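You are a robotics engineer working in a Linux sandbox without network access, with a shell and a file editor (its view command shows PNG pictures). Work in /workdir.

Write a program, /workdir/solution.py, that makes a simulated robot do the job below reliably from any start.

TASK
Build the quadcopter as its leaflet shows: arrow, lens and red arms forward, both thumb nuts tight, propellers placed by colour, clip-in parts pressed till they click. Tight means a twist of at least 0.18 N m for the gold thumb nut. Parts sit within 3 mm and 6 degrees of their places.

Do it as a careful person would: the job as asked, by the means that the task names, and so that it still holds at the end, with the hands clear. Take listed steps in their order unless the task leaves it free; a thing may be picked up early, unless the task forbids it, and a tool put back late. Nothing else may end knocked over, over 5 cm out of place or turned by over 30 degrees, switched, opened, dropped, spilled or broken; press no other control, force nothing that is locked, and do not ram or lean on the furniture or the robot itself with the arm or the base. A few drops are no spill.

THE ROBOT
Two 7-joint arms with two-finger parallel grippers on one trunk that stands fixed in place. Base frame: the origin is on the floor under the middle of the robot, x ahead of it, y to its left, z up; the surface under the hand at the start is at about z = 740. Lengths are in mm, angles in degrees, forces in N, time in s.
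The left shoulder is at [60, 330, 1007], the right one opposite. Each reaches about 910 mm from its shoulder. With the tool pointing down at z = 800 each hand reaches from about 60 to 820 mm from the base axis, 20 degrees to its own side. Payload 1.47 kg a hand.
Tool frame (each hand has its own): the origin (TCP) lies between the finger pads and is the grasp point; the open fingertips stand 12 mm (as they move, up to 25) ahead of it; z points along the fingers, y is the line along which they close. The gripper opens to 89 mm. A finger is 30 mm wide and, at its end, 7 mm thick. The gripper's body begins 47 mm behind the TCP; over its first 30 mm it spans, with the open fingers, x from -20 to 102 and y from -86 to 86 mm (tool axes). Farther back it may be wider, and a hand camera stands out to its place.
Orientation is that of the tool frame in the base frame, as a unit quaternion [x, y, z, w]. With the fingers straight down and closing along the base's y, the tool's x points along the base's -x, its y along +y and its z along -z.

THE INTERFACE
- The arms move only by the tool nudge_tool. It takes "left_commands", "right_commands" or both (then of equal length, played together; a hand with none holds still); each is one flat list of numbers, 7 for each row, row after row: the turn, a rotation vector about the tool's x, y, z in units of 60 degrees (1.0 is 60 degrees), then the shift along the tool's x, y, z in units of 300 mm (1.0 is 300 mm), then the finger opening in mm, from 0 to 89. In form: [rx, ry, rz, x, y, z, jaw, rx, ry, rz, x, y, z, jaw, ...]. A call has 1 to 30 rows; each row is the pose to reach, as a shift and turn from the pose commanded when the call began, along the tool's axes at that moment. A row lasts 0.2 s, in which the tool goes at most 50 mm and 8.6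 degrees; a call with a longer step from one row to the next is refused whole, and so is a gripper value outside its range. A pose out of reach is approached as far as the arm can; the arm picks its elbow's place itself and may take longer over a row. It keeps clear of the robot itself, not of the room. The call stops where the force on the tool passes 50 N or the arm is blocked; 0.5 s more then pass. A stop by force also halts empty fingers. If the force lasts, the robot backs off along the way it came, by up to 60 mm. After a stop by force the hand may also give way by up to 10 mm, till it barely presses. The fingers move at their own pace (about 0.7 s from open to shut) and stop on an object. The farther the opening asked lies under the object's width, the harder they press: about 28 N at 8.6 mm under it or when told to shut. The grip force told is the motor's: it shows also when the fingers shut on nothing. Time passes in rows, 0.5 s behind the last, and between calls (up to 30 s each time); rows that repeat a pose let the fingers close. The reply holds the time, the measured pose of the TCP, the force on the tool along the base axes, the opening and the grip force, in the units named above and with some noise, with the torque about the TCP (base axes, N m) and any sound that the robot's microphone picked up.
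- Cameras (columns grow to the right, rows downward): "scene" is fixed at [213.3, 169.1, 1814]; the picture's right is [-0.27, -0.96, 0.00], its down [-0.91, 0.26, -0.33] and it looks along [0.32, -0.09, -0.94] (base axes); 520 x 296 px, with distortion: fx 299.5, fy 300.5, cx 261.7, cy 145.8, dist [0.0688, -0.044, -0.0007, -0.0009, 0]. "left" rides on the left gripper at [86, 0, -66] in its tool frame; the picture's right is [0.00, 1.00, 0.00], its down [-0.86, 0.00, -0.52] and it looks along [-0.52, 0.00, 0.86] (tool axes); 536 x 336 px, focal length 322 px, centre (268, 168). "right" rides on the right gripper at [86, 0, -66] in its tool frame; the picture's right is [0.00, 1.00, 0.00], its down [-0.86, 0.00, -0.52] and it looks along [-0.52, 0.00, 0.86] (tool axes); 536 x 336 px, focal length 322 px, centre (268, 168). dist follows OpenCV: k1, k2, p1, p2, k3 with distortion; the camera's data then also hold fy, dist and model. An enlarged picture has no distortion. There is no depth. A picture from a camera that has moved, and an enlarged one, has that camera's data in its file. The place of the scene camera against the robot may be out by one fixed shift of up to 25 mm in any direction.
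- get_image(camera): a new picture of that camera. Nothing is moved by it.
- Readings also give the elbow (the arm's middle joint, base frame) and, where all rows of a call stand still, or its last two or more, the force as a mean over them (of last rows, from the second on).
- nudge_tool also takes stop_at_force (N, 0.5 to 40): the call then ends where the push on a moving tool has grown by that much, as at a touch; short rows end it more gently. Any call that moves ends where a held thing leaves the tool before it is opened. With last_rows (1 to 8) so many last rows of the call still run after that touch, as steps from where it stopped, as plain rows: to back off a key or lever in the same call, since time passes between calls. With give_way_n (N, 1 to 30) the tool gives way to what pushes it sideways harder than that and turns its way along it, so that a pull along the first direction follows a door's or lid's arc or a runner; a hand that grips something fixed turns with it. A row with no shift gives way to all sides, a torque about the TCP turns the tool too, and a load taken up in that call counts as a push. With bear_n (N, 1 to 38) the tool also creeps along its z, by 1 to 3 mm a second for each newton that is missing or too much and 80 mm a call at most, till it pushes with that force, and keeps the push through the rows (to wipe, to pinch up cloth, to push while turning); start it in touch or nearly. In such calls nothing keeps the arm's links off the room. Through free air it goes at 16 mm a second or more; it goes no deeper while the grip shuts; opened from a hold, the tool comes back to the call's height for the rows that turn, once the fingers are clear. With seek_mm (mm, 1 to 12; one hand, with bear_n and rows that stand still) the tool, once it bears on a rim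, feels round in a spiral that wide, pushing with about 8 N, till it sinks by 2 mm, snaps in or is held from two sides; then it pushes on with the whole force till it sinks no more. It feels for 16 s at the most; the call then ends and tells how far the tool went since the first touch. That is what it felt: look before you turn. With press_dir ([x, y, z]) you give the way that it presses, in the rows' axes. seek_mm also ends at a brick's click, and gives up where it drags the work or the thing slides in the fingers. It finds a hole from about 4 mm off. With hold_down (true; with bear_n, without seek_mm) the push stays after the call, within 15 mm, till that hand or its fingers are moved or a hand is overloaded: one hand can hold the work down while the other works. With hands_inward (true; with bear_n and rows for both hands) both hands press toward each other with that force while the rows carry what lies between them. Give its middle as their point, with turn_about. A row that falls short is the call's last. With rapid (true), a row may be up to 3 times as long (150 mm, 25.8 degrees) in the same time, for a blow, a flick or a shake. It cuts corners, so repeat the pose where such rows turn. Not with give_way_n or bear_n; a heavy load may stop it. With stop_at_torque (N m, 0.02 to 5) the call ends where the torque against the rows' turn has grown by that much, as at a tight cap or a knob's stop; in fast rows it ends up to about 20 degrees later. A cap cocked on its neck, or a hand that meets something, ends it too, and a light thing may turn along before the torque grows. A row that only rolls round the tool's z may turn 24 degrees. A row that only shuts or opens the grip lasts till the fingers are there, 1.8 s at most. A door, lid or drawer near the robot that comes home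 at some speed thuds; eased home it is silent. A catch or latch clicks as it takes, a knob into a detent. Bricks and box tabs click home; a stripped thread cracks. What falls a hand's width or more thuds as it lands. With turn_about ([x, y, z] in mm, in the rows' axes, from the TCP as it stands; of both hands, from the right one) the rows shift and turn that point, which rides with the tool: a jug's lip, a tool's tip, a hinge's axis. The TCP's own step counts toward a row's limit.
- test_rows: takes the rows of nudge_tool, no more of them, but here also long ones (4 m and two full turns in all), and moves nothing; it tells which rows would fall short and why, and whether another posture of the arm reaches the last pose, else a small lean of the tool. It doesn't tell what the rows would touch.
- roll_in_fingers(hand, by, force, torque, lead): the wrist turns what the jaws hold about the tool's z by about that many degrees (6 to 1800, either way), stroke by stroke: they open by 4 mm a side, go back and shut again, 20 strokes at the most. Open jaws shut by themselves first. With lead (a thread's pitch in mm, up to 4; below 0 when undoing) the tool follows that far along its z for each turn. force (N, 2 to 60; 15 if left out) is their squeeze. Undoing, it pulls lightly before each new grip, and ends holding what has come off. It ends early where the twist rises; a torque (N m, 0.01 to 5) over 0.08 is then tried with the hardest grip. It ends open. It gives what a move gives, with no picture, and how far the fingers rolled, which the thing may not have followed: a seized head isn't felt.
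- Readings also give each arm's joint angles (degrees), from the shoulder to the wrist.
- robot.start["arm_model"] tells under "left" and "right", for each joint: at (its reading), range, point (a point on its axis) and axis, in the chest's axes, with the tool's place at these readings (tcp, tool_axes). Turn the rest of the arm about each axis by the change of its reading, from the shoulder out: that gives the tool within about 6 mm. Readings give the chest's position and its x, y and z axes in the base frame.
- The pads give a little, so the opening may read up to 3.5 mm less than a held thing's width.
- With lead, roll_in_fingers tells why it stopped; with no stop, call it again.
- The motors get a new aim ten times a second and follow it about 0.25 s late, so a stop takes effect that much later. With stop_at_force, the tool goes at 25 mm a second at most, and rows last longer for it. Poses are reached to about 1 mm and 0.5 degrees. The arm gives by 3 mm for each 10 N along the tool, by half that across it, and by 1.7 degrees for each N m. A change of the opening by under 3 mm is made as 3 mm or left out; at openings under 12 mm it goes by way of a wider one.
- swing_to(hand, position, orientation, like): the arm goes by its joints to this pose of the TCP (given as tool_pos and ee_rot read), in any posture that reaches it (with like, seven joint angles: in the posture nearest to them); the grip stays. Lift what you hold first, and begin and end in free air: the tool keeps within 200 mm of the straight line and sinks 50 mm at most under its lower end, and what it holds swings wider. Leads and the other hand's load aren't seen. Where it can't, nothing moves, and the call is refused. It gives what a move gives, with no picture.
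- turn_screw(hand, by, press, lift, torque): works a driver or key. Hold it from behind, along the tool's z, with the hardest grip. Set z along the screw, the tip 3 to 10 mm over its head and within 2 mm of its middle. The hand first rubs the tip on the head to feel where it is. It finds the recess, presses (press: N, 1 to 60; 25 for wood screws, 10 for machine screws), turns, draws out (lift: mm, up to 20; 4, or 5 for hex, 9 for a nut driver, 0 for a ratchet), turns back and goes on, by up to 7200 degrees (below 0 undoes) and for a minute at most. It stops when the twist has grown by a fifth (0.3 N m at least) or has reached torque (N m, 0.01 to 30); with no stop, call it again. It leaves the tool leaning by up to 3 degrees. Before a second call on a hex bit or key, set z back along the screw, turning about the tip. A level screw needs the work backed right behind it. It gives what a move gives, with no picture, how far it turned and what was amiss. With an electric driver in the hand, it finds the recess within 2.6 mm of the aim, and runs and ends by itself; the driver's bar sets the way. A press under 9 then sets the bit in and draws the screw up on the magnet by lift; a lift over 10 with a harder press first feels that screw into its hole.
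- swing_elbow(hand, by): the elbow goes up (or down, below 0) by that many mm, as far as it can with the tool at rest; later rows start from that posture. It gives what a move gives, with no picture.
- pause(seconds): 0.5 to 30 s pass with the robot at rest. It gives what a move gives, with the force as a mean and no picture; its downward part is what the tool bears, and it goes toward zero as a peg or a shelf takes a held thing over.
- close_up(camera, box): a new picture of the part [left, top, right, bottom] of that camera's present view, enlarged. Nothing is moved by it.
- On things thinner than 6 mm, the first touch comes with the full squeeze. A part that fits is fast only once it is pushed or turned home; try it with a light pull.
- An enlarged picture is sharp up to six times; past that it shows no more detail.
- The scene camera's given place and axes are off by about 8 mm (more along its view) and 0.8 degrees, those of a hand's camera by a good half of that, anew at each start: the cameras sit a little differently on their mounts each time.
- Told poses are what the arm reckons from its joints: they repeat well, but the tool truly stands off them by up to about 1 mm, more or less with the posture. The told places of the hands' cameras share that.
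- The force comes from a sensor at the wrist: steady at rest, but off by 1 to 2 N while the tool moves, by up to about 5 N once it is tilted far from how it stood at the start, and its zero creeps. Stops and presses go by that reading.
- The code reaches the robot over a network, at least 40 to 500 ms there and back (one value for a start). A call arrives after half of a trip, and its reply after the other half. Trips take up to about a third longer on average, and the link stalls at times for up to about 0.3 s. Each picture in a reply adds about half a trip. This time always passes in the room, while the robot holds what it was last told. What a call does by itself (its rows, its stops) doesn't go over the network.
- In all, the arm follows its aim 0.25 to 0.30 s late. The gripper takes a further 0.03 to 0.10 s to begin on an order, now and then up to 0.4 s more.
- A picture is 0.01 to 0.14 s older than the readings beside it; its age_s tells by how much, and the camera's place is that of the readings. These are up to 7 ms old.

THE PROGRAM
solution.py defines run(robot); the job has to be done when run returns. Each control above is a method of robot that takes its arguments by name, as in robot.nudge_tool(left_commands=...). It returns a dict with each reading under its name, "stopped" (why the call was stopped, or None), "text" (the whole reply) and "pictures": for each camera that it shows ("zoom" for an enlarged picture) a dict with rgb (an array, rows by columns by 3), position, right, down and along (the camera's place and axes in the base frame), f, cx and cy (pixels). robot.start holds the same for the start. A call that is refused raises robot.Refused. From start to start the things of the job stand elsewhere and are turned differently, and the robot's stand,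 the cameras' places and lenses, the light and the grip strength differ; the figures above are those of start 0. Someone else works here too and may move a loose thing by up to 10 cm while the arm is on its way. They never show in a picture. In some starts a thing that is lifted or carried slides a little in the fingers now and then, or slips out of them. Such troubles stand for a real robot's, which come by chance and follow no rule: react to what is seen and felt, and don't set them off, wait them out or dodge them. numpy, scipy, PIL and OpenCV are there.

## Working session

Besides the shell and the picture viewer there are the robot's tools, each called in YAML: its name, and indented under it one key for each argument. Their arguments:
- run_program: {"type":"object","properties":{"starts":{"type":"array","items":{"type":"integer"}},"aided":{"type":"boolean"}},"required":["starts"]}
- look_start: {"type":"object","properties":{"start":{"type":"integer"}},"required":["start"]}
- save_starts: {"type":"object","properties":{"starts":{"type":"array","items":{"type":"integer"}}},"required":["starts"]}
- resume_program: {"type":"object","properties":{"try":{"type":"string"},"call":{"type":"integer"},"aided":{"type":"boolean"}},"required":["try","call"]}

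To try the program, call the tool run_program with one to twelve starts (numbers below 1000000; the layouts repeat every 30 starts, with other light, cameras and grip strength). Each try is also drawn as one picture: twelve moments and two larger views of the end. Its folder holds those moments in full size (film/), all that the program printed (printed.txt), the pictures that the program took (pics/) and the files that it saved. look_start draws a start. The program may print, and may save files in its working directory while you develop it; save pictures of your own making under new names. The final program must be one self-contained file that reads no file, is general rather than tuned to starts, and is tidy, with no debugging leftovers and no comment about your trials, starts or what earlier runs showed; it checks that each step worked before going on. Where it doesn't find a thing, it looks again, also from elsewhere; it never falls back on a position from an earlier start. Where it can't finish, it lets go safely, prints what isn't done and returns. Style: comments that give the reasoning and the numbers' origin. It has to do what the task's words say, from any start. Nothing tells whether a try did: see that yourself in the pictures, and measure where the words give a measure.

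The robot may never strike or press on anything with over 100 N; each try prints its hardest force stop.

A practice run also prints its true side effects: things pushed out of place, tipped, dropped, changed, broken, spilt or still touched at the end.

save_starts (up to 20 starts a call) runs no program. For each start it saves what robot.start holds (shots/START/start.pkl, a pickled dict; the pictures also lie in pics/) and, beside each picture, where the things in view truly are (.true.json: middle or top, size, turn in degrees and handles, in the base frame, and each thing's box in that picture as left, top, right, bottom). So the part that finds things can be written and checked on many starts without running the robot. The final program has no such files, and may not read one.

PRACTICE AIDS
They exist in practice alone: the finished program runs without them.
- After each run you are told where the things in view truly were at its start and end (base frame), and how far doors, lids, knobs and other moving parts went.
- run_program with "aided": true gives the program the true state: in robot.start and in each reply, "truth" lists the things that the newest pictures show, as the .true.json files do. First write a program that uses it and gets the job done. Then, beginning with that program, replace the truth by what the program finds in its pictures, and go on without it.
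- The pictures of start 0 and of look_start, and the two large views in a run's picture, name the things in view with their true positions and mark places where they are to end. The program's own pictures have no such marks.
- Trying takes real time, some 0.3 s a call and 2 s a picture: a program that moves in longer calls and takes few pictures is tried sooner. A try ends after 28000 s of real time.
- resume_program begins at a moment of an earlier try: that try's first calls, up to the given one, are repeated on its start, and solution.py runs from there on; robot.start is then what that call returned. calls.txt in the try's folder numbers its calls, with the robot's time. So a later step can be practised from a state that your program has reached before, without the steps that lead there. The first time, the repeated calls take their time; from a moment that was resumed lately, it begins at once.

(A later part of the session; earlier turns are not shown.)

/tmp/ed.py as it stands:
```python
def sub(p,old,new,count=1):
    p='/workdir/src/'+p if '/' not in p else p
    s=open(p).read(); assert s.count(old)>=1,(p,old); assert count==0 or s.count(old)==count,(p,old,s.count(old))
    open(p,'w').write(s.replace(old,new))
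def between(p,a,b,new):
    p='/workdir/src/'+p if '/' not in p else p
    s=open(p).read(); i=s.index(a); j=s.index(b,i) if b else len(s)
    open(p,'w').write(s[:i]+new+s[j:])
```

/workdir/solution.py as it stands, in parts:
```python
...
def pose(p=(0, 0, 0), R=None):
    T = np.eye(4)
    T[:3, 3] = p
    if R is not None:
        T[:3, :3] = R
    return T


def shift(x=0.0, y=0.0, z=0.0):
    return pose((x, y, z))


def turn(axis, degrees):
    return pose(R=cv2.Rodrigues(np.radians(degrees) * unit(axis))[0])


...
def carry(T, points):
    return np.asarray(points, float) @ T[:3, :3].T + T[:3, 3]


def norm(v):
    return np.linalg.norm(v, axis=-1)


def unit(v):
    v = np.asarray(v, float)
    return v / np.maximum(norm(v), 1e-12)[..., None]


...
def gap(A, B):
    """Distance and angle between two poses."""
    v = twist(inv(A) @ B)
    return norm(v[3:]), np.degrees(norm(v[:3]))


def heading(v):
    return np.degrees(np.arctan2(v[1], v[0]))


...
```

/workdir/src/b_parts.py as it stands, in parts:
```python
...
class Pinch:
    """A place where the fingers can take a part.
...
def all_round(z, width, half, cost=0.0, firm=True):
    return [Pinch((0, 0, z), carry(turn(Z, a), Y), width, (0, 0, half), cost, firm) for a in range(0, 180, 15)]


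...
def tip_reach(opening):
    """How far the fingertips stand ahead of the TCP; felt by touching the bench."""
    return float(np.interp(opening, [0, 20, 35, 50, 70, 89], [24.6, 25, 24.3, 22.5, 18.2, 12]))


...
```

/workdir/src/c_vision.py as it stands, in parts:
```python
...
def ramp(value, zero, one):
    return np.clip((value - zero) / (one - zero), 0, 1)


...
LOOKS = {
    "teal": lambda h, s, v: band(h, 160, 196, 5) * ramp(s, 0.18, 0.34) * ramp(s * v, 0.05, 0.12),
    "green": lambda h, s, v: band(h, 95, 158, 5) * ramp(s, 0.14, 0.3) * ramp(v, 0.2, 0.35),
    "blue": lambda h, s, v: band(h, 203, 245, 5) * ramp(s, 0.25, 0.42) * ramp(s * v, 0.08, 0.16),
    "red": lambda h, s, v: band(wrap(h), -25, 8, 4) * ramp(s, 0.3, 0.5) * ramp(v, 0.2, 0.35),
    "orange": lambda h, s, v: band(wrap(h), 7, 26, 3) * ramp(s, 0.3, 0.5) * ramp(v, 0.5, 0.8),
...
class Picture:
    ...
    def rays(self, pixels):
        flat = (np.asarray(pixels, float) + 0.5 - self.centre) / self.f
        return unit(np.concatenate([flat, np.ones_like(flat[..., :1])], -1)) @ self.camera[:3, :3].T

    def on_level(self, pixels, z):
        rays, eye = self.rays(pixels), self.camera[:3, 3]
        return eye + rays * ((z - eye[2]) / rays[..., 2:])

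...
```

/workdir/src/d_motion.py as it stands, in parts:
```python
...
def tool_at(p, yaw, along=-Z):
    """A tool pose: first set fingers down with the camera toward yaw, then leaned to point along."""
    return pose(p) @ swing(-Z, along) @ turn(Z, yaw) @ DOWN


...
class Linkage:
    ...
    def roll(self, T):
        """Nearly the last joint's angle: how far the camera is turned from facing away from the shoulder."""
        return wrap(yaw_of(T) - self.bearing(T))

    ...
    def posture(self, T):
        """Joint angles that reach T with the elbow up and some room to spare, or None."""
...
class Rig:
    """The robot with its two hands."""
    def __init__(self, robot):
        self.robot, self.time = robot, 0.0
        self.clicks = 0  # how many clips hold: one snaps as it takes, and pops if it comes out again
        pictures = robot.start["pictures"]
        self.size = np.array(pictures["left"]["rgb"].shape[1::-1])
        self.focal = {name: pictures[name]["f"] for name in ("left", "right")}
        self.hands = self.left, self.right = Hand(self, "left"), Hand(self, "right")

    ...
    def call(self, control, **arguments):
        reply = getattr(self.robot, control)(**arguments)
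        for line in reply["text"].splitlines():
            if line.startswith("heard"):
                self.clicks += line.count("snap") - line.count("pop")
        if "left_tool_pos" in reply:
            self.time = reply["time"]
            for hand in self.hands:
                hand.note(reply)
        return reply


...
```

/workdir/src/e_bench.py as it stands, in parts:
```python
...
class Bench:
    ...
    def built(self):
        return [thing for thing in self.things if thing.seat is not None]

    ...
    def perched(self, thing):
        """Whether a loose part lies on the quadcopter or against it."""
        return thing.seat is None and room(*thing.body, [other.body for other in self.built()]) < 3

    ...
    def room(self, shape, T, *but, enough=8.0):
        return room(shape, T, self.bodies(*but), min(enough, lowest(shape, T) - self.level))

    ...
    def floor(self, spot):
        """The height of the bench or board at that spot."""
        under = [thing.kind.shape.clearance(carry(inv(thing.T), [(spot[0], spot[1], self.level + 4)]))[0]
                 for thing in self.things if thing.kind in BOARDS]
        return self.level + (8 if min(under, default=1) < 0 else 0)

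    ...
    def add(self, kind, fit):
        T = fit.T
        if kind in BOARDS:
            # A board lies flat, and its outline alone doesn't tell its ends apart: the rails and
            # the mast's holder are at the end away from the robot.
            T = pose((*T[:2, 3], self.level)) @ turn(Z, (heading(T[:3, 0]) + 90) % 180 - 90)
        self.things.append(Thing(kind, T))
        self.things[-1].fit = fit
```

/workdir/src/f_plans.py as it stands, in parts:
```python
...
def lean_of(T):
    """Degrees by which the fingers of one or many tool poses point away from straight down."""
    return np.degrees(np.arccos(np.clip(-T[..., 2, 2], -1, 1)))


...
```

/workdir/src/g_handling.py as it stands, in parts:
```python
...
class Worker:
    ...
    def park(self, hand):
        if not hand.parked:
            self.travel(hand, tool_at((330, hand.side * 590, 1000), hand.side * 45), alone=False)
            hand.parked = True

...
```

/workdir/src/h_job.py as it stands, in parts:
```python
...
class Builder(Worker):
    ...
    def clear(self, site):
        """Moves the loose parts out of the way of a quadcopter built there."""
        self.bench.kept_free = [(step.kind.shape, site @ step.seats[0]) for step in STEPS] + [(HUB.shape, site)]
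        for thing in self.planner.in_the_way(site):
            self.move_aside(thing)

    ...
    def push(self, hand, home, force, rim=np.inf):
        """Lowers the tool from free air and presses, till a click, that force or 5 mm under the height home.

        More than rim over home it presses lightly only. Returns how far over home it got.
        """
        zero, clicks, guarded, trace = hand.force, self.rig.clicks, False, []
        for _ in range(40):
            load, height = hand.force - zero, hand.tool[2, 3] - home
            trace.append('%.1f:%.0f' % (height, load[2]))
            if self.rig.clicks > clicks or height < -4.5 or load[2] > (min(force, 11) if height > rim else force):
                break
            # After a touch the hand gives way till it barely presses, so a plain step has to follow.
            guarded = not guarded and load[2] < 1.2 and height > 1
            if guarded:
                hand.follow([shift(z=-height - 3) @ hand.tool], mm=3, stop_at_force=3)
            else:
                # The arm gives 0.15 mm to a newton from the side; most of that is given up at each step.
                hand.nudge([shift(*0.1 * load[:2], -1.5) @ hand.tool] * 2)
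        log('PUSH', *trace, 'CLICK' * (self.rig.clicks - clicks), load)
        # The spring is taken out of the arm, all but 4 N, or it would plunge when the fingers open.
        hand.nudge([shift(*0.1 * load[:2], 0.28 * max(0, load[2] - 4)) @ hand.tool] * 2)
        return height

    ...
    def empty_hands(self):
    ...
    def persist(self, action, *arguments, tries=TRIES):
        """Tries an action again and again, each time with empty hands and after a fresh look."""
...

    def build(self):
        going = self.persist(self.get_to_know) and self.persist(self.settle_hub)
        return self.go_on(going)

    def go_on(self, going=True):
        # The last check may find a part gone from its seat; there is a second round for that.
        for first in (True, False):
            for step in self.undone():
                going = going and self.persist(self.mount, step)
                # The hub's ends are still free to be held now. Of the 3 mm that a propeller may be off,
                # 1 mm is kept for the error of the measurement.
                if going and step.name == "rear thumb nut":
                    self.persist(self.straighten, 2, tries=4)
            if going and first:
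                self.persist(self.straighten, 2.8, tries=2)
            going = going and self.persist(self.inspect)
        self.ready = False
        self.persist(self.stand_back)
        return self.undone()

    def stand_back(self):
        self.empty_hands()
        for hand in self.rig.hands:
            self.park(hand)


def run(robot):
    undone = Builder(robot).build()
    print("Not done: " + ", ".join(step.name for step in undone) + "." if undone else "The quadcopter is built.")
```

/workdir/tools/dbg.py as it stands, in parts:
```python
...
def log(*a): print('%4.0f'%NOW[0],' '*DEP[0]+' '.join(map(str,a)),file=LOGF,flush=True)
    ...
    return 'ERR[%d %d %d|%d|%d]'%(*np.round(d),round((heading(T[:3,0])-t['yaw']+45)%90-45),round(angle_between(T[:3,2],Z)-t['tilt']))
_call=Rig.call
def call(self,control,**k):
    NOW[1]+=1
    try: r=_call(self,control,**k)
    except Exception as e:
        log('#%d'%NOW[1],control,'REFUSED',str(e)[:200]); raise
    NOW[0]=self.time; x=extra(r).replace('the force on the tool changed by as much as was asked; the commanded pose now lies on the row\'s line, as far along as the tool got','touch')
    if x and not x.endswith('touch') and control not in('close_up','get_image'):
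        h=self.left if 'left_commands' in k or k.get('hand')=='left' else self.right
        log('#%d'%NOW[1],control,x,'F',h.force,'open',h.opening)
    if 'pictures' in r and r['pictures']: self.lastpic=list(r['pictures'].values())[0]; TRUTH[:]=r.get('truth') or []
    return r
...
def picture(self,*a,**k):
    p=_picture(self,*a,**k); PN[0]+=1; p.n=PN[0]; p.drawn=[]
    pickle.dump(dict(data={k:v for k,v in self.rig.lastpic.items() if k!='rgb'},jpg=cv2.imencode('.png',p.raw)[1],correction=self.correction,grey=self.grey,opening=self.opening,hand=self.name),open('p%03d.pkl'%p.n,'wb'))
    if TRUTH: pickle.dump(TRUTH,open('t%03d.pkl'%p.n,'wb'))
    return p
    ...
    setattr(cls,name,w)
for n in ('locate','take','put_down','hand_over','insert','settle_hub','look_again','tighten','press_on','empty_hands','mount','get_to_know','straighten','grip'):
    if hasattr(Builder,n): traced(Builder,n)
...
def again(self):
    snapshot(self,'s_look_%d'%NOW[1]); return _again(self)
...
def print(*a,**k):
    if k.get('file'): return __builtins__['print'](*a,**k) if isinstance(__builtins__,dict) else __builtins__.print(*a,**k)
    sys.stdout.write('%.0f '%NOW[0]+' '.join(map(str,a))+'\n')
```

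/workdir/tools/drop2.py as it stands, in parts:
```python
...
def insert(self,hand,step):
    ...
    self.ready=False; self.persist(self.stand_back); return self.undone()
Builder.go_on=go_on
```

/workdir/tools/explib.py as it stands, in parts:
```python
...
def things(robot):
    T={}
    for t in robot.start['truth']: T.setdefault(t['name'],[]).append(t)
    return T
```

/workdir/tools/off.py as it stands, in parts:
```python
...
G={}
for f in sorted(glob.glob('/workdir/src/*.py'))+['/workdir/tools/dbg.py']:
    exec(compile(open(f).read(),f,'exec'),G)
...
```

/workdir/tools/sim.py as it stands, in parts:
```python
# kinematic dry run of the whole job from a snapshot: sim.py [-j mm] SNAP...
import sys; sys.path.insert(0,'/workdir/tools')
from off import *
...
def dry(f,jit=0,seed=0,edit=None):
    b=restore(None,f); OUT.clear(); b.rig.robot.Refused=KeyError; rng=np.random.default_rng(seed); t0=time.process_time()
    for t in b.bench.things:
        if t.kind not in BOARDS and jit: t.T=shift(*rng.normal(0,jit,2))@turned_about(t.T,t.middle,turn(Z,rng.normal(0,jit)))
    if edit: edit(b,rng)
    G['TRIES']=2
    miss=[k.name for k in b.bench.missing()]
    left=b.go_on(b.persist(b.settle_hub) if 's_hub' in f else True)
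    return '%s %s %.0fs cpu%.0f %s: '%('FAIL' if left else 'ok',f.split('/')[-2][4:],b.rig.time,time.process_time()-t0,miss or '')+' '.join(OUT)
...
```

```bash
cd /workdir; sed -n '1,/^class Shape/p' src/a_geometry.py; sed -n '/^def lowest/,$p' src/a_geometry.py;  sed -n '1,/^class Fit/p' src/c_vision.py; sed -n '1,/^class Hand/p' src/d_motion.py
```

```text
"""Builds the quadcopter of the leaflet with two arms and their hand cameras."""
import functools
import heapq
import itertools
import re

import cv2
import numpy as np
from scipy.optimize import least_squares
from scipy.spatial import ConvexHull, cKDTree
from scipy.spatial.transform import Rotation

# ---------------------------------------------------------------------------
# Poses are 4 x 4 matrices; lengths are in mm and angles in degrees.
# ---------------------------------------------------------------------------
X, Y, Z = np.eye(3)


def pose(p=(0, 0, 0), R=None):
    T = np.eye(4)
    T[:3, 3] = p
    if R is not None:
        T[:3, :3] = R
    return T


def shift(x=0.0, y=0.0, z=0.0):
    return pose((x, y, z))


def turn(axis, degrees):
    return pose(R=cv2.Rodrigues(np.radians(degrees) * unit(axis))[0])


def inv(T):
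    return pose(-T[:3, :3].T @ T[:3, 3], T[:3, :3].T)


def carry(T, points):
    return np.asarray(points, float) @ T[:3, :3].T + T[:3, 3]


def norm(v):
    return np.linalg.norm(v, axis=-1)


def unit(v):
    v = np.asarray(v, float)
    return v / np.maximum(norm(v), 1e-12)[..., None]


def twist(T):
    """A pose as six numbers: rotation vector (radians), then shift."""
    return np.r_[Rotation.from_matrix(T[:3, :3]).as_rotvec(), T[:3, 3]]


def untwist(v):
    return pose(v[3:], cv2.Rodrigues(np.array(v[:3], float))[0])


def angle_between(a, b):
    return np.degrees(np.arccos(np.clip(unit(a) @ unit(b), -1, 1)))


def gap(A, B):
    """Distance and angle between two poses."""
    v = twist(inv(A) @ B)
    return norm(v[3:]), np.degrees(norm(v[:3]))


def heading(v):
    return np.degrees(np.arctan2(v[1], v[0]))


def wrap(degrees):
    return (degrees + 180) % 360 - 180


def turned_about(T, point, rotation):
    """T turned about a point, by a rotation given in the outer frame."""
    return pose(point) @ rotation @ pose(-np.asarray(point)) @ T


def swing(a, b):
    """The least rotation that takes direction a to direction b."""
    axis = np.cross(unit(a), unit(b))
    if norm(axis) < 1e-9:
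        axis = np.cross(a, X if abs(unit(a)[0]) < 0.9 else Y)
    return turn(axis, angle_between(a, b))


class Shape:
def lowest(shape, T):
    return carry(T, shape.points)[:, 2].min()


def prism(outline, z0, z1):
    return [(x, y, z) for x, y in outline for z in (z0, z1)]


def rectangle(width, length, x=0.0, y=0.0, corner=0.0):
    """Outline of a rectangle, with rounded corners of that radius."""
    if not corner:
        return [(x + a * width / 2, y + b * length / 2) for a in (-1, 1) for b in (-1, 1)]
    return [(x + a * (width / 2 - corner + corner * np.cos(t)), y + b * (length / 2 - corner + corner * np.sin(t)))
            for a in (-1, 1) for b in (-1, 1) for t in np.radians([0, 30, 60, 90])]


def circle(diameter, x=0.0, y=0.0, sides=20):
    # The polygon is made a little larger, so that it is as often outside the circle as inside.
    r = diameter / 2 * (1 + (np.pi / sides) ** 2 / 3)
    return [(x + r * np.cos(t), y + r * np.sin(t)) for t in np.arange(sides) * 2 * np.pi / sides]


def bevelled(outline, z0, z1, bevel):
    """A prism whose top edge is broken by that much."""
    outline = np.array(outline)
    middle, half = outline.mean(0), np.ptp(outline, axis=0) / 2
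    return prism(outline, z0, z1 - bevel) + prism(middle + (outline - middle) * (1 - bevel / half), z1, z1)[::2]


def walls(width, length, thickness, z0, z1, y=0.0):
    """The four walls of an open teal frame with these outer measures."""
    return [("teal", prism(outline, z0, z1)) for s in (-1, 1) for outline in (
        rectangle(thickness, length, s * (width - thickness) / 2, y),
        rectangle(width, thickness, 0, y + s * (length - thickness) / 2))]


# ---------------------------------------------------------------------------
# Vision
# ---------------------------------------------------------------------------
def ramp(value, zero, one):
    return np.clip((value - zero) / (one - zero), 0, 1)


def band(value, low, high, soft):
    return np.minimum(ramp(value, low - soft, low + soft), ramp(value, high + soft, high - soft))


# How much a pixel looks like each material, from its hue (degrees), its saturation and its
# brightness, all taken after the bench's grey has been scaled to (1, 1, 1).
LOOKS = {
    "teal": lambda h, s, v: band(h, 160, 196, 5) * ramp(s, 0.18, 0.34) * ramp(s * v, 0.05, 0.12),
    "green": lambda h, s, v: band(h, 95, 158, 5) * ramp(s, 0.14, 0.3) * ramp(v, 0.2, 0.35),
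    "blue": lambda h, s, v: band(h, 203, 245, 5) * ramp(s, 0.25, 0.42) * ramp(s * v, 0.08, 0.16),
    "red": lambda h, s, v: band(wrap(h), -25, 8, 4) * ramp(s, 0.3, 0.5) * ramp(v, 0.2, 0.35),
    "orange": lambda h, s, v: band(wrap(h), 7, 26, 3) * ramp(s, 0.3, 0.5) * ramp(v, 0.5, 0.8),
    "copper": lambda h, s, v: band(h, 12, 55, 5) * ramp(s, 0.2, 0.35) * ramp(v, 0.25, 0.4),
    "gold": lambda h, s, v: band(h, 30, 62, 4) * ramp(s + np.clip(h - 34, 0, 12) / 30, 0.6, 0.72) * ramp(v, 0.25, 0.4),
    "white": lambda h, s, v: ramp(s, 0.3, 0.18) * ramp(v, 1.1, 1.3),
    "pale": lambda h, s, v: ramp(s, 0.42, 0.3) * ramp(v, 0.3, 0.55),
    "black": lambda h, s, v: ramp(v, 0.62, 0.42) * ramp(s * v, 0.2, 0.12),
    "dark": lambda h, s, v: ramp(v, 1.15, 0.7) * ramp(s * v, 0.2, 0.12),
    "wood": lambda h, s, v: band(h, 24, 42, 3) * band(s, 0.25, 0.58, 0.04) * ramp(v, 0.3, 0.5),
    "paper": lambda h, s, v: band(h, 15, 60, 5) * band(s, 0.07, 0.26, 0.02) * ramp(v, 0.8, 1.0),
    "hole": lambda h, s, v: ramp(v, 1.2, 0.7),
    # A dark patch under 61 pixels wide on a brighter ground: not a shadow, which is wide or soft.
    "blot": lambda h, s, v: ramp(v / cv2.morphologyEx(v + 0.01, cv2.MORPH_CLOSE, np.ones((61, 61))), 0.85, 0.7) * LOOKS["dark"](h, s, v),
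    "bench": lambda h, s, v: ramp(s, 0.2, 0.12) * band(v, 0.45, 1.3, 0.05),
    # White as it may look anywhere, also in the shadow of the hand.
    "lit": lambda h, s, v: ramp(s, 0.35, 0.2) * (0.6 * ramp(v, 0.25, 0.45) + 0.4 * ramp(v, 1.1, 1.3)),
}
# Greys: whether they are brighter or darker than what lies round them.
NEUTRAL = {"white": 1, "black": -1, "dark": -1, "hole": -1, "pale": 0}
DARK = ["black", "dark"]
# What a pixel of that colour counts when a whole part is matched; unlisted colours count 1.
TELLING = {"black": 0.6, "dark": 0.4, "pale": 0, "copper": 0, "hole": 0, "steel": 0, "foot": 0}


class Picture:
    """A picture with the pose of its camera (axes: right, down, along)."""

    def __init__(self, data, correction, grey):
        self.f, self.centre = data["f"], np.array([data["cx"], data["cy"]])
        axes = np.array([data["right"], data["down"], data["along"]]).T
        self.told = pose(data["position"], Rotation.from_matrix(axes).as_matrix())
        self.camera, self.tool = self.told @ correction, self.told @ inv(LENS)
        self.raw, self.size = data["rgb"], np.array(data["rgb"].shape[1::-1])
        self.hands, self.blockers = [], []  # (shape, pose) of the fingers, and of all else that may hide a part
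        self.balance(grey)

    def balance(self, grey):
        self.rgb = self.raw.astype(np.float32) / np.float32(grey)
        self.smooth = cv2.GaussianBlur(self.rgb, (0, 0), 0.8)
        self.hsv = cv2.split(cv2.cvtColor(self.smooth, cv2.COLOR_RGB2HSV))
        self.maps = {}

    def likeness(self, colour):
        if colour not in self.maps:
            like = LOOKS[colour](*self.hsv)
            if colour == "gold":  # a nut's flat faces can glare so that no colour is left in them
                like = np.maximum(like, ramp(self.raw[..., :2].min(2).astype(float), 240, 250))
            self.maps[colour] = like.astype(np.float32)
        return self.maps[colour]

    def project(self, points):
        """Pixels (counted so that the first pixel's middle is 0) and depths of base-frame points."""
        local = carry(inv(self.camera), points)
        depth = np.maximum(local[..., 2], 1e-3)
        return local[..., :2] / depth[..., None] * self.f + self.centre - 0.5, depth

    def rays(self, pixels):
        flat = (np.asarray(pixels, float) + 0.5 - self.centre) / self.f
        return unit(np.concatenate([flat, np.ones_like(flat[..., :1])], -1)) @ self.camera[:3, :3].T

    def on_level(self, pixels, z):
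        rays, eye = self.rays(pixels), self.camera[:3, 3]
        return eye + rays * ((z - eye[2]) / rays[..., 2:])

    def shows(self, pixels, margin=0):
        return np.all((pixels >= margin) & (pixels <= self.size - 1 - margin), axis=-1)


def sample(image, pixels):
    pixels = pixels.astype(np.float32)
    return cv2.remap(image, pixels[..., 0], pixels[..., 1], cv2.INTER_LINEAR, borderMode=cv2.BORDER_REPLICATE)


def in_line(other, shape, into, eye):
    """Whether the balls round two shapes overlap as seen from the eye; into leads to the other's frame."""
    sight, aside = shape.middle - eye, carry(inv(into), other.middle) - eye
    share = max(0, aside @ sight / (sight @ sight))
    return norm(aside - share * sight) < other.radius + share * shape.radius


def outline(shape, T, picture):
    """The points of a shape where the picture should show a change of colour.

    These are the rims of its solids as seen from the camera. Two rays, just inside and just
    outside each, tell whether it is in view and which colours meet there. White sides lie in
    shade and look like the bench, so of white solids the rims of the lit faces are taken.
    """
    eye, colours = carry(inv(T), picture.camera[:3, 3]), np.array(shape.colours)
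    edges = shape.edges
    normals = edges[:, 6:12].reshape(-1, 2, 3)
    counts = ((edges[:, None, :3] - eye) * normals).sum(2) < 0
    white = colours[edges[:, 13].astype(int)] == "white"
    counts[white] &= normals[white] @ T[2, :3] > 0.6
    rim = (counts[:, 0] != counts[:, 1]) & picture.shows(picture.project(carry(T, edges[:, :3]))[0], 3)
    edges, white, face = edges[rim], white[rim], counts[rim].argmax(1)
    near, far = (normals[rim][np.arange(len(edges)), k] for k in (face, 1 - face))
    view = edges[:, :3] - eye
    across = np.cross(unit(view), edges[:, 3:6])
    length = edges[:, 12] * norm(across)
    outward = far - near * (near * far).sum(1, keepdims=True)
    across = unit(across) * np.sign((across * outward).sum(1))[:, None]
    rays = unit(np.vstack([view - 0.2 * across, view + 0.2 * across]))
    reach, solid = shape.cast(eye, rays)
    colour = np.where(np.isfinite(reach), colours[solid], "")
    own = colours[edges[:, 13].astype(int)]
    count, distance = len(edges), norm(view)
    drops = white & (np.abs(((eye + rays[count:] * np.minimum(reach[count:], 1e4)[:, None] - edges[:, :3]) * near).sum(1)) > 0.05)
    keep = (colour[:count] == own) & (reach[:count] > distance - 8) & ((colour[count:] != own) | drops)
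    keep &= np.isin(own, list(LOOKS)) & (length > 0.1) & (reach[count:] > distance - 1.5)
    index, backdrop, faint = np.flatnonzero(keep), reach[count:].copy(), np.zeros(count, bool)
    for other, place in picture.hands + picture.blockers:
        into = inv(place) @ T
        if not len(index) or not in_line(other, shape, into, eye):
            continue
        # A wider berth here: the other thing's place is known less well than the shape itself.
        beside = unit(np.vstack([view[index] + s * 0.8 * across[index] for s in (-1, 1)]))
        depth, solid = (v.reshape(2, -1) for v in other.cast(carry(into, eye), beside @ into[:3, :3].T))
        nearer = depth[1] < backdrop[index]
        backdrop[index[nearer]] = depth[1, nearer]
        faint[index[nearer]] = np.isin(np.array(other.colours)[solid[1, nearer]], DARK) & np.isin(own[index[nearer]], DARK)
        index = index[depth.min(0) > distance[index] - 1]
    # Black before black shows no edge, and a search for it would only find some other one.
    index = index[~faint[index]]
    return edges[index, :3], across[index], length[index], own[index], colour[count:][index]


def find_edges(shape, T, picture, reach):
    """Seeks each point of the outline within reach (mm) across its edge.

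    A find is a plane through the camera in which the point has to lie. Returned are the points
    (shape's frame), the planes' normals (base frame), each point's length of edge and how
    clearly it was found (0 to 1).
    """
    points, across, length, inside, outside = outline(shape, T, picture)
    if not len(points):
        return points, across, length, length
    pixels, depth = picture.project(carry(T, points))
    normal = unit(picture.project(carry(T, points + 0.1 * across))[0] - pixels)
    tangent = normal[:, ::-1] * (1, -1)
    scale = picture.f / np.median(depth)
    half = int(np.clip(reach * scale, 3, 60))
    side = int(np.clip(0.6 * scale, 2, 4))
    steps = np.arange(-half - side, half + side + 1)
    line = pixels[:, None] + steps[None, :, None] * normal[:, None]
    offsets = [t * tangent[:, None] * np.clip(0.4 * scale, 0.7, 2.5) for t in (-1, 0, 1)]
    # The square root evens out the contrast of dark and bright edges.
    profile = np.sqrt(sum(sample(picture.smooth, line + offset) for offset in offsets) / 3 + 0.02)
    slope = norm(profile[:, side + 1:1 - side] - profile[:, side - 1:-side - 1])
    fits = np.zeros_like(slope)
    for colour, beyond in set(zip(inside, outside)):
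        rows = (inside == colour) & (outside == beyond)
        like = sample(picture.likeness("lit" if colour == "white" else colour), line[rows])
        within, without = like[:, :-2 * side], like[:, 2 * side:]
        if colour in NEUTRAL:
            # Greys can't be told from the bench by their hue; the step's sign has to serve.
            step = (profile[rows, :-2 * side] - profile[rows, 2 * side:]).mean(2) * NEUTRAL[colour]
            fits[rows] = within * (ramp(step, 0.0, 0.06) if NEUTRAL[colour] else 1)
            if colour == "white":
                fits[rows] = np.maximum(fits[rows], within * ramp(without, 0.3, 0.1))
        else:
            fits[rows] = within * (1 - 0.85 * without)
        if beyond in LOOKS and beyond != "white":
            fits[rows] *= 0.3 + 0.7 * sample(picture.likeness(beyond), line[rows])[:, 2 * side:]
    peak = np.zeros_like(slope, bool)
    peak[:, 1:-1] = (slope[:, 1:-1] >= slope[:, :-2]) & (slope[:, 1:-1] > slope[:, 2:])
    clear = peak * fits * slope / (slope + 0.03) * ramp(slope, 0.01, 0.025) * picture.shows(line[:, side:-side], 1)
    best = np.clip((clear * (1 - 0.5 * (steps[side:-side] / half) ** 2)).argmax(1), 1, 2 * half - 1)
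    rows = np.arange(len(points))
    a, b, c = (slope[rows, best + k] for k in (-1, 0, 1))
    found = pixels + normal * (best - half + np.clip(0.5 * (a - c) / np.minimum(a - 2 * b + c, -1e-6), -1, 1))[:, None]
    planes = unit(np.cross(picture.rays(found - tangent), picture.rays(found + tangent)))
    planes *= np.sign((planes * (across @ T[:3, :3].T)).sum(1))[:, None]
    return points, planes, length, clear[rows, best]


class Fit:


# ---------------------------------------------------------------------------
# The arms
# ---------------------------------------------------------------------------
TABLE = 740.0
BENCH_EDGE, WALL = 200.0, 975.0  # the least x of the bench top's near edge, and of the wall behind it
DOWN = pose(R=np.diag([1.0, -1, -1]))  # fingers down, the camera on the side of +x


class Trouble(Exception):
    """A step went wrong in a way that a fresh look and another try may mend."""


def tool_at(p, yaw, along=-Z):
    """A tool pose: first set fingers down with the camera toward yaw, then leaned to point along."""
    return pose(p) @ swing(-Z, along) @ turn(Z, yaw) @ DOWN


def yaw_of(T):
    return heading((swing(T[:3, 2], -Z) @ T)[:3, 0])


def wrist_of(T):
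    """The wrist's place for one or many tool poses."""
    return T[..., :3, 3] - 250 * T[..., :3, 2]


class Linkage:
    """An arm's joints, for telling beforehand which poses it reaches and in what posture."""

    def __init__(self, model, chest):
        self.at, self.range = np.array(model["at"]), np.array(model["range"])
        self.points, self.axes = carry(chest, model["point"]), unit(model["axis"]) @ chest[:3, :3].T
        self.tool = chest @ pose(model["tcp"], Rotation.from_matrix(np.array(model["tool_axes"]).T).as_matrix())
        self.shoulder, self.sense = self.points[0], np.sign(self.axes[0, 2])

    def forward(self, joints):
        """The tool's pose, and its turn and shift for a radian of each joint."""
        R, p, axes, points = np.eye(3), np.zeros(3), [], []
        for angle, point, axis in zip(np.radians(joints - self.at), self.points, self.axes):
            axes.append(R @ axis)
            points.append(R @ point + p)
            R = R @ cv2.Rodrigues(axis * angle)[0]
            p = points[-1] - R @ point
        T = pose(p, R) @ self.tool
        return T, np.hstack([axes, np.cross(axes, T[:3, 3] - np.array(points))]).T

    def roll(self, T):
        """Nearly the last joint's angle: how far the camera is turned from facing away from the shoulder."""
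        return wrap(yaw_of(T) - self.bearing(T))

    def bearing(self, T):
        return heading(wrist_of(T) - self.shoulder)

    def span(self, T):
        """How far out from the shoulder the wrist stands."""
        return norm((wrist_of(T) - self.shoulder)[:2])

    def posture(self, T):
        """Joint angles that reach T with the elbow up and some room to spare, or None."""
        wrist, girdle = wrist_of(T), abs(self.shoulder[1])
        # 725 mm are upper arm, forearm and the wrist's offset, all in line; 165 mm keep the wrist off the shoulders.
        if norm(wrist - self.shoulder) > 725 or norm(wrist - (self.shoulder[0], np.clip(wrist[1], -girdle, girdle), self.shoulder[2])) < 165:
            return None
        wish = np.array([self.sense * self.bearing(T), 20, 0, 100, 0, 80, -self.sense * self.roll(T)])
        freedom = np.array([3, 10, 1, 10, 2, 10, 10.0])  # the third and fifth joints are to stay near 0
        joints, scale = wish.copy(), np.r_[np.full(3, 200.0), np.ones(3)]
        for step in range(25):
            now, J = self.forward(joints)
            miss = scale * np.r_[twist(T @ inv(now))[:3], T[:3, 3] - now[:3, 3]]
            if norm(miss) < 0.5:
                spare = np.minimum(joints - self.range[:, 0], self.range[:, 1] - joints).min()
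                # The arm is straight when the fourth joint is at about 23 degrees.
                return joints if spare > 6 and joints[3] > 30 else None
            J = scale[:, None] * J * freedom
            back = np.radians(wish - joints) / freedom * (0.3 if step < 8 else 0)
            move = np.degrees(freedom * (back + J.T @ np.linalg.solve(J @ J.T + 400 * np.eye(6), miss - J @ back)))
            joints += move * min(1, 30 / np.abs(move).max())
        return None


class Hand:
```

```bash
cd /workdir; cp -r src /tmp/src_before_tidy; python3 - <<'E'
import sys,re; sys.path.insert(0,'/workdir/tools')
from ed import *
sub('h_job.py',"zero, clicks, guarded, trace = hand.force, self.rig.clicks, False, []","zero, clicks, guarded = hand.force, self.rig.clicks, False")
s=open('src/h_job.py').read()
s=re.sub(r"(?m)^ +(log\(|trace\.append).*\n","",s)
open('src/h_job.py','w').write(s)
sub('h_job.py','''    def build(self):
        going = self.persist(self.get_to_know) and self.persist(self.settle_hub)
        return self.go_on(going)

    def go_on(self, going=True):
        # The last check may find a part gone from its seat; there is a second round for that.
''','''    def prepare(self):
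        return self.persist(self.get_to_know) and self.persist(self.settle_hub)

    def assemble(self):
        """Takes the steps in their order, and gives up at one that can't be done."""
        # The last check may find a part gone from its seat; there is a second round for that.
''')
between('h_job.py','        for first in (True, False):',None,'''        for first in (True, False):
            for step in self.undone():
                if not self.persist(self.mount, step):
                    return
                # The hub's ends are still free to be held now. Of the 3 mm that a propeller may be off,
                # 1 mm is kept for the error of the measurement.
                if step.name == "rear thumb nut":
                    self.persist(self.straighten, 2, tries=4)
            if first:
                self.persist(self.straighten, 2.8, tries=2)
            if not self.persist(self.inspect):
                return

    def stand_back(self):
        self.ready = False  # no more surveys
        self.empty_hands()
        for hand in self.rig.hands:
            self.park(hand)


def run(robot):
    builder = Builder(robot)
    if builder.prepare():
        builder.assemble()
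    builder.persist(builder.stand_back)
    undone = ", ".join(step.name for step in builder.undone())
    print(f"Not done: {undone}." if undone else "The quadcopter is built.")
''')
sub('e_bench.py','''        self.things[-1].fit = fit
''','')
sub('a_geometry.py','''"""Builds the quadcopter of the leaflet with two arms and their hand cameras."""
''','''"""Builds the quadcopter of the leaflet with two arms and their hand cameras.

The hand cameras survey the bench and are calibrated on the hub plate. Each part is found by
laying the outline of its model on the edges in the pictures. The hub is drawn to where both
hands reach it. Then, in the leaflet's order, each part is picked up (and laid down or handed over
for a better hold if need be), measured in the fingers, aimed at its seat in one picture that shows
both, and pressed on. Clicks, heights, twists and pictures tell whether a step has worked; if it
hasn't, the hands are emptied, the bench is surveyed anew and the step is tried again.
"""
''')
sub('d_motion.py','''        self.robot, self.time = robot, 0.0
''','''        self.robot = robot
''')
sub('d_motion.py','''            self.time = reply["time"]
''','')
# dev tools
sub('/workdir/tools/dbg.py','''    NOW[0]=self.time; x=''','''    self.time=r.get('time',self.time)
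    if PUSH and control=='nudge_tool': h,home,zero,tr=PUSH[0]; tr.append('%.1f:%.0f'%(h.tool[2,3]-home,(h.force-zero)[2]))
    NOW[0]=self.time; x=''')
sub('/workdir/tools/dbg.py','''_call=Rig.call
''','''Rig.time=0.0; PUSH=[]
_push=Builder.push
def push(self,hand,home,*a):
    PUSH[:]=[(hand,home,hand.force,[])]; c=self.rig.clicks
    try: return _push(self,hand,home,*a)
    finally: log('PUSH',*PUSH[0][3],'CLICK'*(self.rig.clicks-c)); PUSH.clear()
Builder.push=push
_askew=Builder.askew
def askew(self,arm,pictures):
    r=_askew(self,arm,pictures); log('ASKEW',arm.step.name,'%.1f'%r); return r
Builder.askew=askew
_add=Bench.add
def add(self,kind,fit): _add(self,kind,fit); self.things[-1].fit=fit
Bench.add=add
_call=Rig.call
''')
sub('/workdir/tools/dbg.py',"'straighten','grip')","'straighten','grip','turn_back')")
sub('/workdir/tools/sim.py',"left=b.go_on(b.persist(b.settle_hub) if 's_hub' in f else True)","left=(b.persist(b.settle_hub) if 's_hub' in f else True) and b.assemble() or b.persist(b.stand_back) and b.undone()")
sub('/workdir/tools/fuzz.py',"Builder.go_on=go_on","Builder.assemble=go_on")
sub('/workdir/tools/drop2.py',"Builder.go_on=go_on","Builder.assemble=go_on")
E
grep -n "\.time\|go_on" src/*.py tools/*.py | cut -c1-140; python3 tools/build.py; python3 tools/lint.py; awk 'length>130{print FILENAME": "FNR": "length}' src/*.py; sed -n '/    def persist/,/    def undone/p' src/h_job.py
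```

```text
tools/dbg.py:31:Rig.time=0.0; PUSH=[]
tools/dbg.py:51:    self.time=r.get('time',self.time)
tools/dbg.py:53:    NOW[0]=self.time; x=extra(r).replace('the force on the tool changed by as much as was asked; the commanded pose now lies
tools/drop.py:24:def go_on(self,going=True):
tools/drop.py:28:Builder.go_on=go_on
tools/drop2.py:24:def go_on(self,going=True):
tools/drop2.py:30:Builder.assemble=go_on
tools/e4.py:15:    t0=time.time()
tools/e4.py:22:        print(r['stopped'],r['time'],time.time()-t0,r['left_joint angles'],r['right_joint angles'])
tools/e4.py:26:        print(time.time()-t0)
tools/e4.py:27:    print(t0,time.time())
tools/fuzz.py:19:def go_on(self,going=True):
tools/fuzz.py:28:Builder.assemble=go_on
tools/o1.py:6:    t0=time.time(); site=pl.site()
tools/sim.py:24:    self.tool=poses[-1]; self.rig.time+=.7+.2*len(poses)
tools/sim.py:28:def swing_to(self,T,j): self.rig.time+=1+np.abs(j-self.joints).max()/45; self.tool,self.joints=T,j; return {'stopped':None}
tools/sim.py:37:    hand.nudge([shift(z=home-hand.tool[2,3])@hand.tool]); self.rig.clicks+=force>20; self.rig.time+=12; return 0.
tools/sim.py:59:def call(self,control,**k): self.time+=60; return {'stopped':'torque asked','fingers rolled':2200,'left_torque':0,'right_tor
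tools/sim.py:69:    return '%s %s %.0fs cpu%.0f %s: '%('FAIL' if left else 'ok',f.split('/')[-2][4:],b.rig.time,time.process_time()-t0,miss 
tools/t1.py:19:    s=int(f.split('start')[1]); t0=time.time(); pics=[]
tools/t1.py:23:    print(s,round(time.time()-t0),report(b,s),[(l.low[0].round(),l.low[1].round(),l.high[1].round()) for l,_ in b.leaflets] i
tools/t2.py:8:    t0=time.time()
tools/t2.py:11:    print(time.time()-t0)
tools/xlib.py:28:    t0=h.rig.time; j0=h.joints
tools/xlib.py:29:    r=h.swing_to(G,q); log('   swing %.1fs'%(h.rig.time-t0),'dq',np.abs(q-j0).max().round(),'off',(h.joints-q).round(),np.r
2611 lines
unused ['run']
src/b_parts.py: 126: 132
src/b_parts.py: 150: 132
src/c_vision.py: 32: 137
src/d_motion.py: 64: 141
src/f_plans.py: 50: 134
src/f_plans.py: 122: 136
src/f_plans.py: 158: 134
src/f_plans.py: 308: 133
src/f_plans.py: 398: 134
src/f_plans.py: 457: 135
src/h_job.py: 156: 141
src/h_job.py: 211: 135
    def persist(self, action, *arguments, tries=TRIES):
        """Tries an action again and again, each time with empty hands and after a fresh look."""
        for self.attempt in range(tries):
            try:
                if self.attempt:
                    self.empty_hands()
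                    if self.ready:
                        self.look_again()
                action(*arguments)
                return True
            except Exception as trouble:  # also a refused call, or a fit that has nothing to go by
                print(f"Trouble: {trouble}.")
        return False

    def undone(self):
```

```bash
cd /workdir; awk 'length>125{print FILENAME":"FNR":"length": "$0}' src/*.py
```

```text
src/b_parts.py:32:127:     dots = [("copper", carry(shift(50) @ turn(Z, a), prism(circle(3.9, 8.85, 0, 10), 52.4, 52.42))) for a in range(0, 360, 60)]
src/b_parts.py:60:127:     return [("dark", bevelled(rectangle(32, 32, corner=3), 0, 16, 1)), ("green", prism(rectangle(32, 32, corner=3), -0.02, 0)),
src/b_parts.py:126:132:         ups = unit([v for v in itertools.product((0, 1, -1), repeat=3) if 0 < np.abs(v).sum() < 3 and (folds or v[0] >= v[1] == 0)])
src/b_parts.py:127:130:         self.tumbles = [*self.rests] + [up for up in ups if np.ptp(self.shape.points @ up) < 80 and (self.rests @ up).max() < 0.9]
src/b_parts.py:150:132: NUT_PINCHES = all_round(16.9, 25.7, 4.8) + all_round(5.5, 15.9, 5.3, 0.5, False) + [Pinch((0, 0, 11), Z, 21.5, (6, 6, 0), 2, False)]
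src/b_parts.py:170:129: CONTROLLER = Kind("flight controller", controller_solids(), "white green black", 1, [Z, X, -X, Y, -Y, -Z], 1, CONTROLLER_PINCHES)
src/c_vision.py:32:137:     "blot": lambda h, s, v: ramp(v / cv2.morphologyEx(v + 0.01, cv2.MORPH_CLOSE, np.ones((61, 61))), 0.85, 0.7) * LOOKS["dark"](h, s, v),
src/c_vision.py:126:130:     drops = white & (np.abs(((eye + rays[count:] * np.minimum(reach[count:], 1e4)[:, None] - edges[:, :3]) * near).sum(1)) > 0.05)
src/c_vision.py:364:126:             if max(40, 0.04 * kind.shape.radius ** 2 * (kind in BOARDS)) < len(pixels) * mm ** 2 < 3 * kind.shape.radius ** 2:
src/d_motion.py:64:141:         if norm(wrist - self.shoulder) > 725 or norm(wrist - (self.shoulder[0], np.clip(wrist[1], -girdle, girdle), self.shoulder[2])) < 165:
src/e_bench.py:77:129:         gaps = {other: room(*thing.body, [other.body], 70) for kind in PARTS for other in self.loose(kind) if other is not thing}
src/e_bench.py:131:130:             self.foreign = np.vstack([self.foreign, picture.on_level(4 * np.argwhere(odd[::4, ::4])[:, ::-1], self.level)[:, :2]])
src/e_bench.py:173:127:                         fit = self.seek(kind, views, spot, max(20, 0.8 * kind.shape.radius), self.floor(spot), hidden, perched)
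src/e_bench.py:176:130:                         if fit and kind in BOARDS and any(fit_pose(other.shape, fit.T, views, stiffness(1, 5), (7, 4, 2, 1)).merit
src/f_plans.py:33:126:         return all(room(whole_hand(self.opening(spare)), self.T, [(self.kind.shape, np.eye(4))], 1) > 0.4 for spare in (1, 5))
src/f_plans.py:50:134:                     T = pose(pinch.middle, np.c_[np.cross(y, along), y, along]) @ shift(x, 0, overlap - half - tip_reach(pinch.width))
src/f_plans.py:122:136:         cost = np.where((lean < 80) & (corner > self.bench.floor(thing.middle) - 7), cost + extra + 0.02 * lean + abs(skew) / 8, np.inf)
src/f_plans.py:158:134:         return (hand.arm.posture(T) is not None and all(self.bench.room(shape, T, *but, enough=spare + 1) > spare for shape in shapes)
src/f_plans.py:265:130:         """The level shift that takes a held part from under an overhang of the quadcopter; None if there is no need or no way."""
src/f_plans.py:294:130:                 poses = (tool_at(tips + carry(turn(Z, angle), (-back, aside, 0)), angle + yaw) for back in range(10, farthest, 3))
src/f_plans.py:308:133:             T = tool_at(top + Z * tip_reach(0) + carry(turn(Z, heading(way) + (yaw + 90) % 180 - 90), ahead * X), heading(way) + yaw)
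src/f_plans.py:346:127:             pairs = ((round(width), grasp.opening(6)), (round(width), grasp.opening(0)), (round(width) + 10, grasp.opening(0)))
src/f_plans.py:398:134:                 options.append((grasp.cost + lean_of(T) / 30 - min(apart, 260) / 50 + abs(holder.roll(T)) / 180, len(options), grasp))
src/f_plans.py:402:127:                     and all(self.can_set(holder, T @ shift(z=-back), grasp.opening(2), hub, spare=spare) for back in (0, 25))):
src/f_plans.py:425:128:         pick = next(self.picks(arm, self.by_side(arm)[:1], np.where(beam, -local[:, 0, 3] / 20 - local[:, 0, 0], np.inf)), None)
src/f_plans.py:448:128:         trees = [(thing, cKDTree(carry(thing.T, thing.kind.shape.probes)[:, :2])) for thing in bench.things if thing is not hub]
src/f_plans.py:457:135:         cost = np.where((stretch < 700) & (margin > 30), stretch / 200 + ramp(stretch, 660, 700) + 0.7 * ramp(margin, 100, 50), np.inf)
src/g_handling.py:178:129:             other = bench.seek(kind, pictures, thing.middle, 25, floor, bench.masked(pictures[0], kind, perched, thing), perched)
src/g_handling.py:217:126:         prior = stiffness((1.2, 2.5, 1.2), (1.2, 0.5, 1.2), load.pinch.middle, load.T[:3, :3]) / (1 if load.pinch.firm else 9)
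src/g_handling.py:346:127:         for rests, fall in ((known[:1], 0.4), (unit(known[:1] + 0.1 * hanging), 3), (known, 0.4), (known, 6), ([hanging], 20)):
src/h_job.py:44:128: GROPES = [(0, 0), (1.5, 0), (-1.5, 0), (0, 1.5), (0, -1.5), (3, 0), (-3, 0), (1.5, 1.5), (-1.5, -1.5), (1.5, -1.5), (-1.5, 1.5)]
src/h_job.py:71:128:             views = self.views(hand, bench.hub, [(330, -110, 22), (210, -50, 30), (230, 10, 12), (420, 60, 15), (220, 120, 30)])
src/h_job.py:95:128:             near = self.views(self.nearest_hand(bench.hub.middle), bench.hub, [(330, 0, 0), (300, -60, 25), (300, 60, 25)], 130)
src/h_job.py:156:141:             thing = min(plans, key=lambda thing: (plans[thing].cost if plans[thing] else 50) - 100 * thing.seen - 200 * bench.perched(thing))
src/h_job.py:211:135:         base = min((thing for thing in bench.built() if thing.kind in step.bases), key=lambda thing: gap(thing.seat, step.seats[0])[0])
src/h_job.py:268:128:         heights = [THREAD] if thing.kind is NUT and not thing.rolled else np.arange(0, 1 if thing.fast else thing.step.rim, 3.0)
src/h_job.py:271:127:         fit = max((fit_pose(thing.kind.shape, shift(z=up) @ thing.T, pictures, stiffness(2, 1.5, thing.anchor), (3, 2, 1, 0.7))
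```

```bash
cd /workdir; python3 - <<'E'
import sys,re; sys.path.insert(0,'/workdir/tools')
from ed import *
sub('b_parts.py','''        ups = unit([v for v in itertools.product((0, 1, -1), repeat=3) if 0 < np.abs(v).sum() < 3 and (folds or v[0] >= v[1] == 0)])
        self.tumbles = [*self.rests] + [up for up in ups if np.ptp(self.shape.points @ up) < 80 and (self.rests @ up).max() < 0.9]
''','''        ups = unit([v for v in itertools.product((0, 1, -1), repeat=3)
                    if 0 < np.abs(v).sum() < 3 and (folds or v[0] >= v[1] == 0)])
        self.tumbles = [*self.rests] + [up for up in ups
                                        if np.ptp(self.shape.points @ up) < 80 and (self.rests @ up).max() < 0.9]
''')
sub('b_parts.py','''NUT_PINCHES = all_round(16.9, 25.7, 4.8) + all_round(5.5, 15.9, 5.3, 0.5, False) + [Pinch((0, 0, 11), Z, 21.5, (6, 6, 0), 2, False)]
''','''NUT_PINCHES = (all_round(16.9, 25.7, 4.8) + all_round(5.5, 15.9, 5.3, 0.5, False)
               + [Pinch((0, 0, 11), Z, 21.5, (6, 6, 0), 2, False)])
''')
sub('c_vision.py','''0.85, 0.7) * LOOKS["dark"](h, s, v),
''','''0.85, 0.7)
                             * LOOKS["dark"](h, s, v)),
''')
sub('c_vision.py','"blot": lambda h, s, v: ramp(','"blot": lambda h, s, v: (ramp(')
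sub('c_vision.py','''    drops = white & (np.abs(((eye + rays[count:] * np.minimum(reach[count:], 1e4)[:, None] - edges[:, :3]) * near).sum(1)) > 0.05)
''','''    beyond = eye + rays[count:] * np.minimum(reach[count:], 1e4)[:, None]
    drops = white & (np.abs(((beyond - edges[:, :3]) * near).sum(1)) > 0.05)
''')
sub('d_motion.py','''        if norm(wrist - self.shoulder) > 725 or norm(wrist - (self.shoulder[0], np.clip(wrist[1], -girdle, girdle), self.shoulder[2])) < 165:
''','''        nearest = self.shoulder[0], np.clip(wrist[1], -girdle, girdle), self.shoulder[2]
        if norm(wrist - self.shoulder) > 725 or norm(wrist - nearest) < 165:
''')
sub('e_bench.py','''            self.foreign = np.vstack([self.foreign, picture.on_level(4 * np.argwhere(odd[::4, ::4])[:, ::-1], self.level)[:, :2]])
''','''            pixels = 4 * np.argwhere(odd[::4, ::4])[:, ::-1]
            self.foreign = np.vstack([self.foreign, picture.on_level(pixels, self.level)[:, :2]])
''')
sub('f_plans.py','''                    T = pose(pinch.middle, np.c_[np.cross(y, along), y, along]) @ shift(x, 0, overlap - half - tip_reach(pinch.width))
''','''                    depth = overlap - half - tip_reach(pinch.width)
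                    T = pose(pinch.middle, np.c_[np.cross(y, along), y, along]) @ shift(x, 0, depth)
''')
sub('f_plans.py','''        cost = np.where((lean < 80) & (corner > self.bench.floor(thing.middle) - 7), cost + extra + 0.02 * lean + abs(skew) / 8, np.inf)
        cost[corner < self.bench.level + 1.5] = np.inf
''','''        lowest_allowed = max(self.bench.floor(thing.middle) - 7, self.bench.level + 1.5)
        cost = np.where((lean < 80) & (corner > lowest_allowed), cost + extra + 0.02 * lean + abs(skew) / 8, np.inf)
''')
sub('f_plans.py','''        return (hand.arm.posture(T) is not None and all(self.bench.room(shape, T, *but, enough=spare + 1) > spare for shape in shapes)
''','''        return (hand.arm.posture(T) is not None
                and all(self.bench.room(shape, T, *but, enough=spare + 1) > spare for shape in shapes)
''')
sub('f_plans.py','"""The level shift that takes a held part from under an overhang of the quadcopter; None if there is no need or no way."""','"""The level shift that takes a held part from under an overhang; None if there is no need or no way."""')
sub('f_plans.py','''                poses = (tool_at(tips + carry(turn(Z, angle), (-back, aside, 0)), angle + yaw) for back in range(10, farthest, 3))
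''','''                poses = (tool_at(tips + carry(turn(Z, angle), (-back, aside, 0)), angle + yaw)
                         for back in range(10, farthest, 3))
''')
sub('f_plans.py','''            T = tool_at(top + Z * tip_reach(0) + carry(turn(Z, heading(way) + (yaw + 90) % 180 - 90), ahead * X), heading(way) + yaw)
''','''            along = turn(Z, heading(way) + (yaw + 90) % 180 - 90)
            T = tool_at(top + Z * tip_reach(0) + carry(along, ahead * X), heading(way) + yaw)
''')
sub('f_plans.py','''                options.append((grasp.cost + lean_of(T) / 30 - min(apart, 260) / 50 + abs(holder.roll(T)) / 180, len(options), grasp))
''','''                cost = grasp.cost + lean_of(T) / 30 - min(apart, 260) / 50 + abs(holder.roll(T)) / 180
                options.append((cost, len(options), grasp))
''')
sub('f_plans.py','''        cost = np.where((stretch < 700) & (margin > 30), stretch / 200 + ramp(stretch, 660, 700) + 0.7 * ramp(margin, 100, 50), np.inf)
''','''        cost = stretch / 200 + ramp(stretch, 660, 700) + 0.7 * ramp(margin, 100, 50)
        cost[(stretch >= 700) | (margin <= 30)] = np.inf
''')
sub('h_job.py','''            thing = min(plans, key=lambda thing: (plans[thing].cost if plans[thing] else 50) - 100 * thing.seen - 200 * bench.perched(thing))
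''','''            # Of two alike, one that lies on the quadcopter goes first, then one that has been dealt with already.
            thing = min(plans, key=lambda one: (not bench.perched(one), not one.seen, plans[one].cost if plans[one] else 50))
''')
sub('h_job.py','''        base = min((thing for thing in bench.built() if thing.kind in step.bases), key=lambda thing: gap(thing.seat, step.seats[0])[0])
''','''        bases = [thing for thing in bench.built() if thing.kind in step.bases]
        base = min(bases, key=lambda thing: gap(thing.seat, step.seats[0])[0])
''')
E
python3 tools/build.py; python3 tools/lint.py; python3 tools/sim.py $(cat /tmp/snaps.txt | tr ' ' '\n' | head -8) | cut -c1-110; python3 tools/build.py tools/dbg.py; cd /tmp/chk; python3 -c "exec(open('/workdir/solution.py').read())"
```

```text
2626 lines
unused ['run']
ok start69 868s cpu14 : came put plat put cont arm arm arm arm plat nut nut batt mast put GPS mast(r w44 l45 c
ok start101 837s cpu19 : plat put cont arm arm arm arm plat nut HANDOVER nut HANDOVER batt GPS mast(l w44 l66 
ok start115 852s cpu11 : plat put cont arm arm arm arm plat nut nut HANDOVER batt GPS mast(r w44 l67 c4.0) cam
ok start90 791s cpu8 : plat put cont arm arm arm arm plat nut nut batt mast put GPS mast(l w44 l52 c3.5) came 
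ok start92 849s cpu10 : plat put cont arm arm arm arm HANDOVER plat nut nut batt GPS mast(r w44 l60 c4.7) came
ok start93 843s cpu15 : plat put cont arm arm arm arm top plate(l w75 l21 c4.1) nut nut batt mast put GPS mast
ok start97 884s cpu10 : plat put cont put cont arm arm arm arm plat put plat nut nut batt mast put GPS mast(l 
ok start102 838s cpu9 : plat put cont arm arm arm arm plat put plat nut nut battery(r w34 l23 c4.0) GPS mast(r
2769 lines
```

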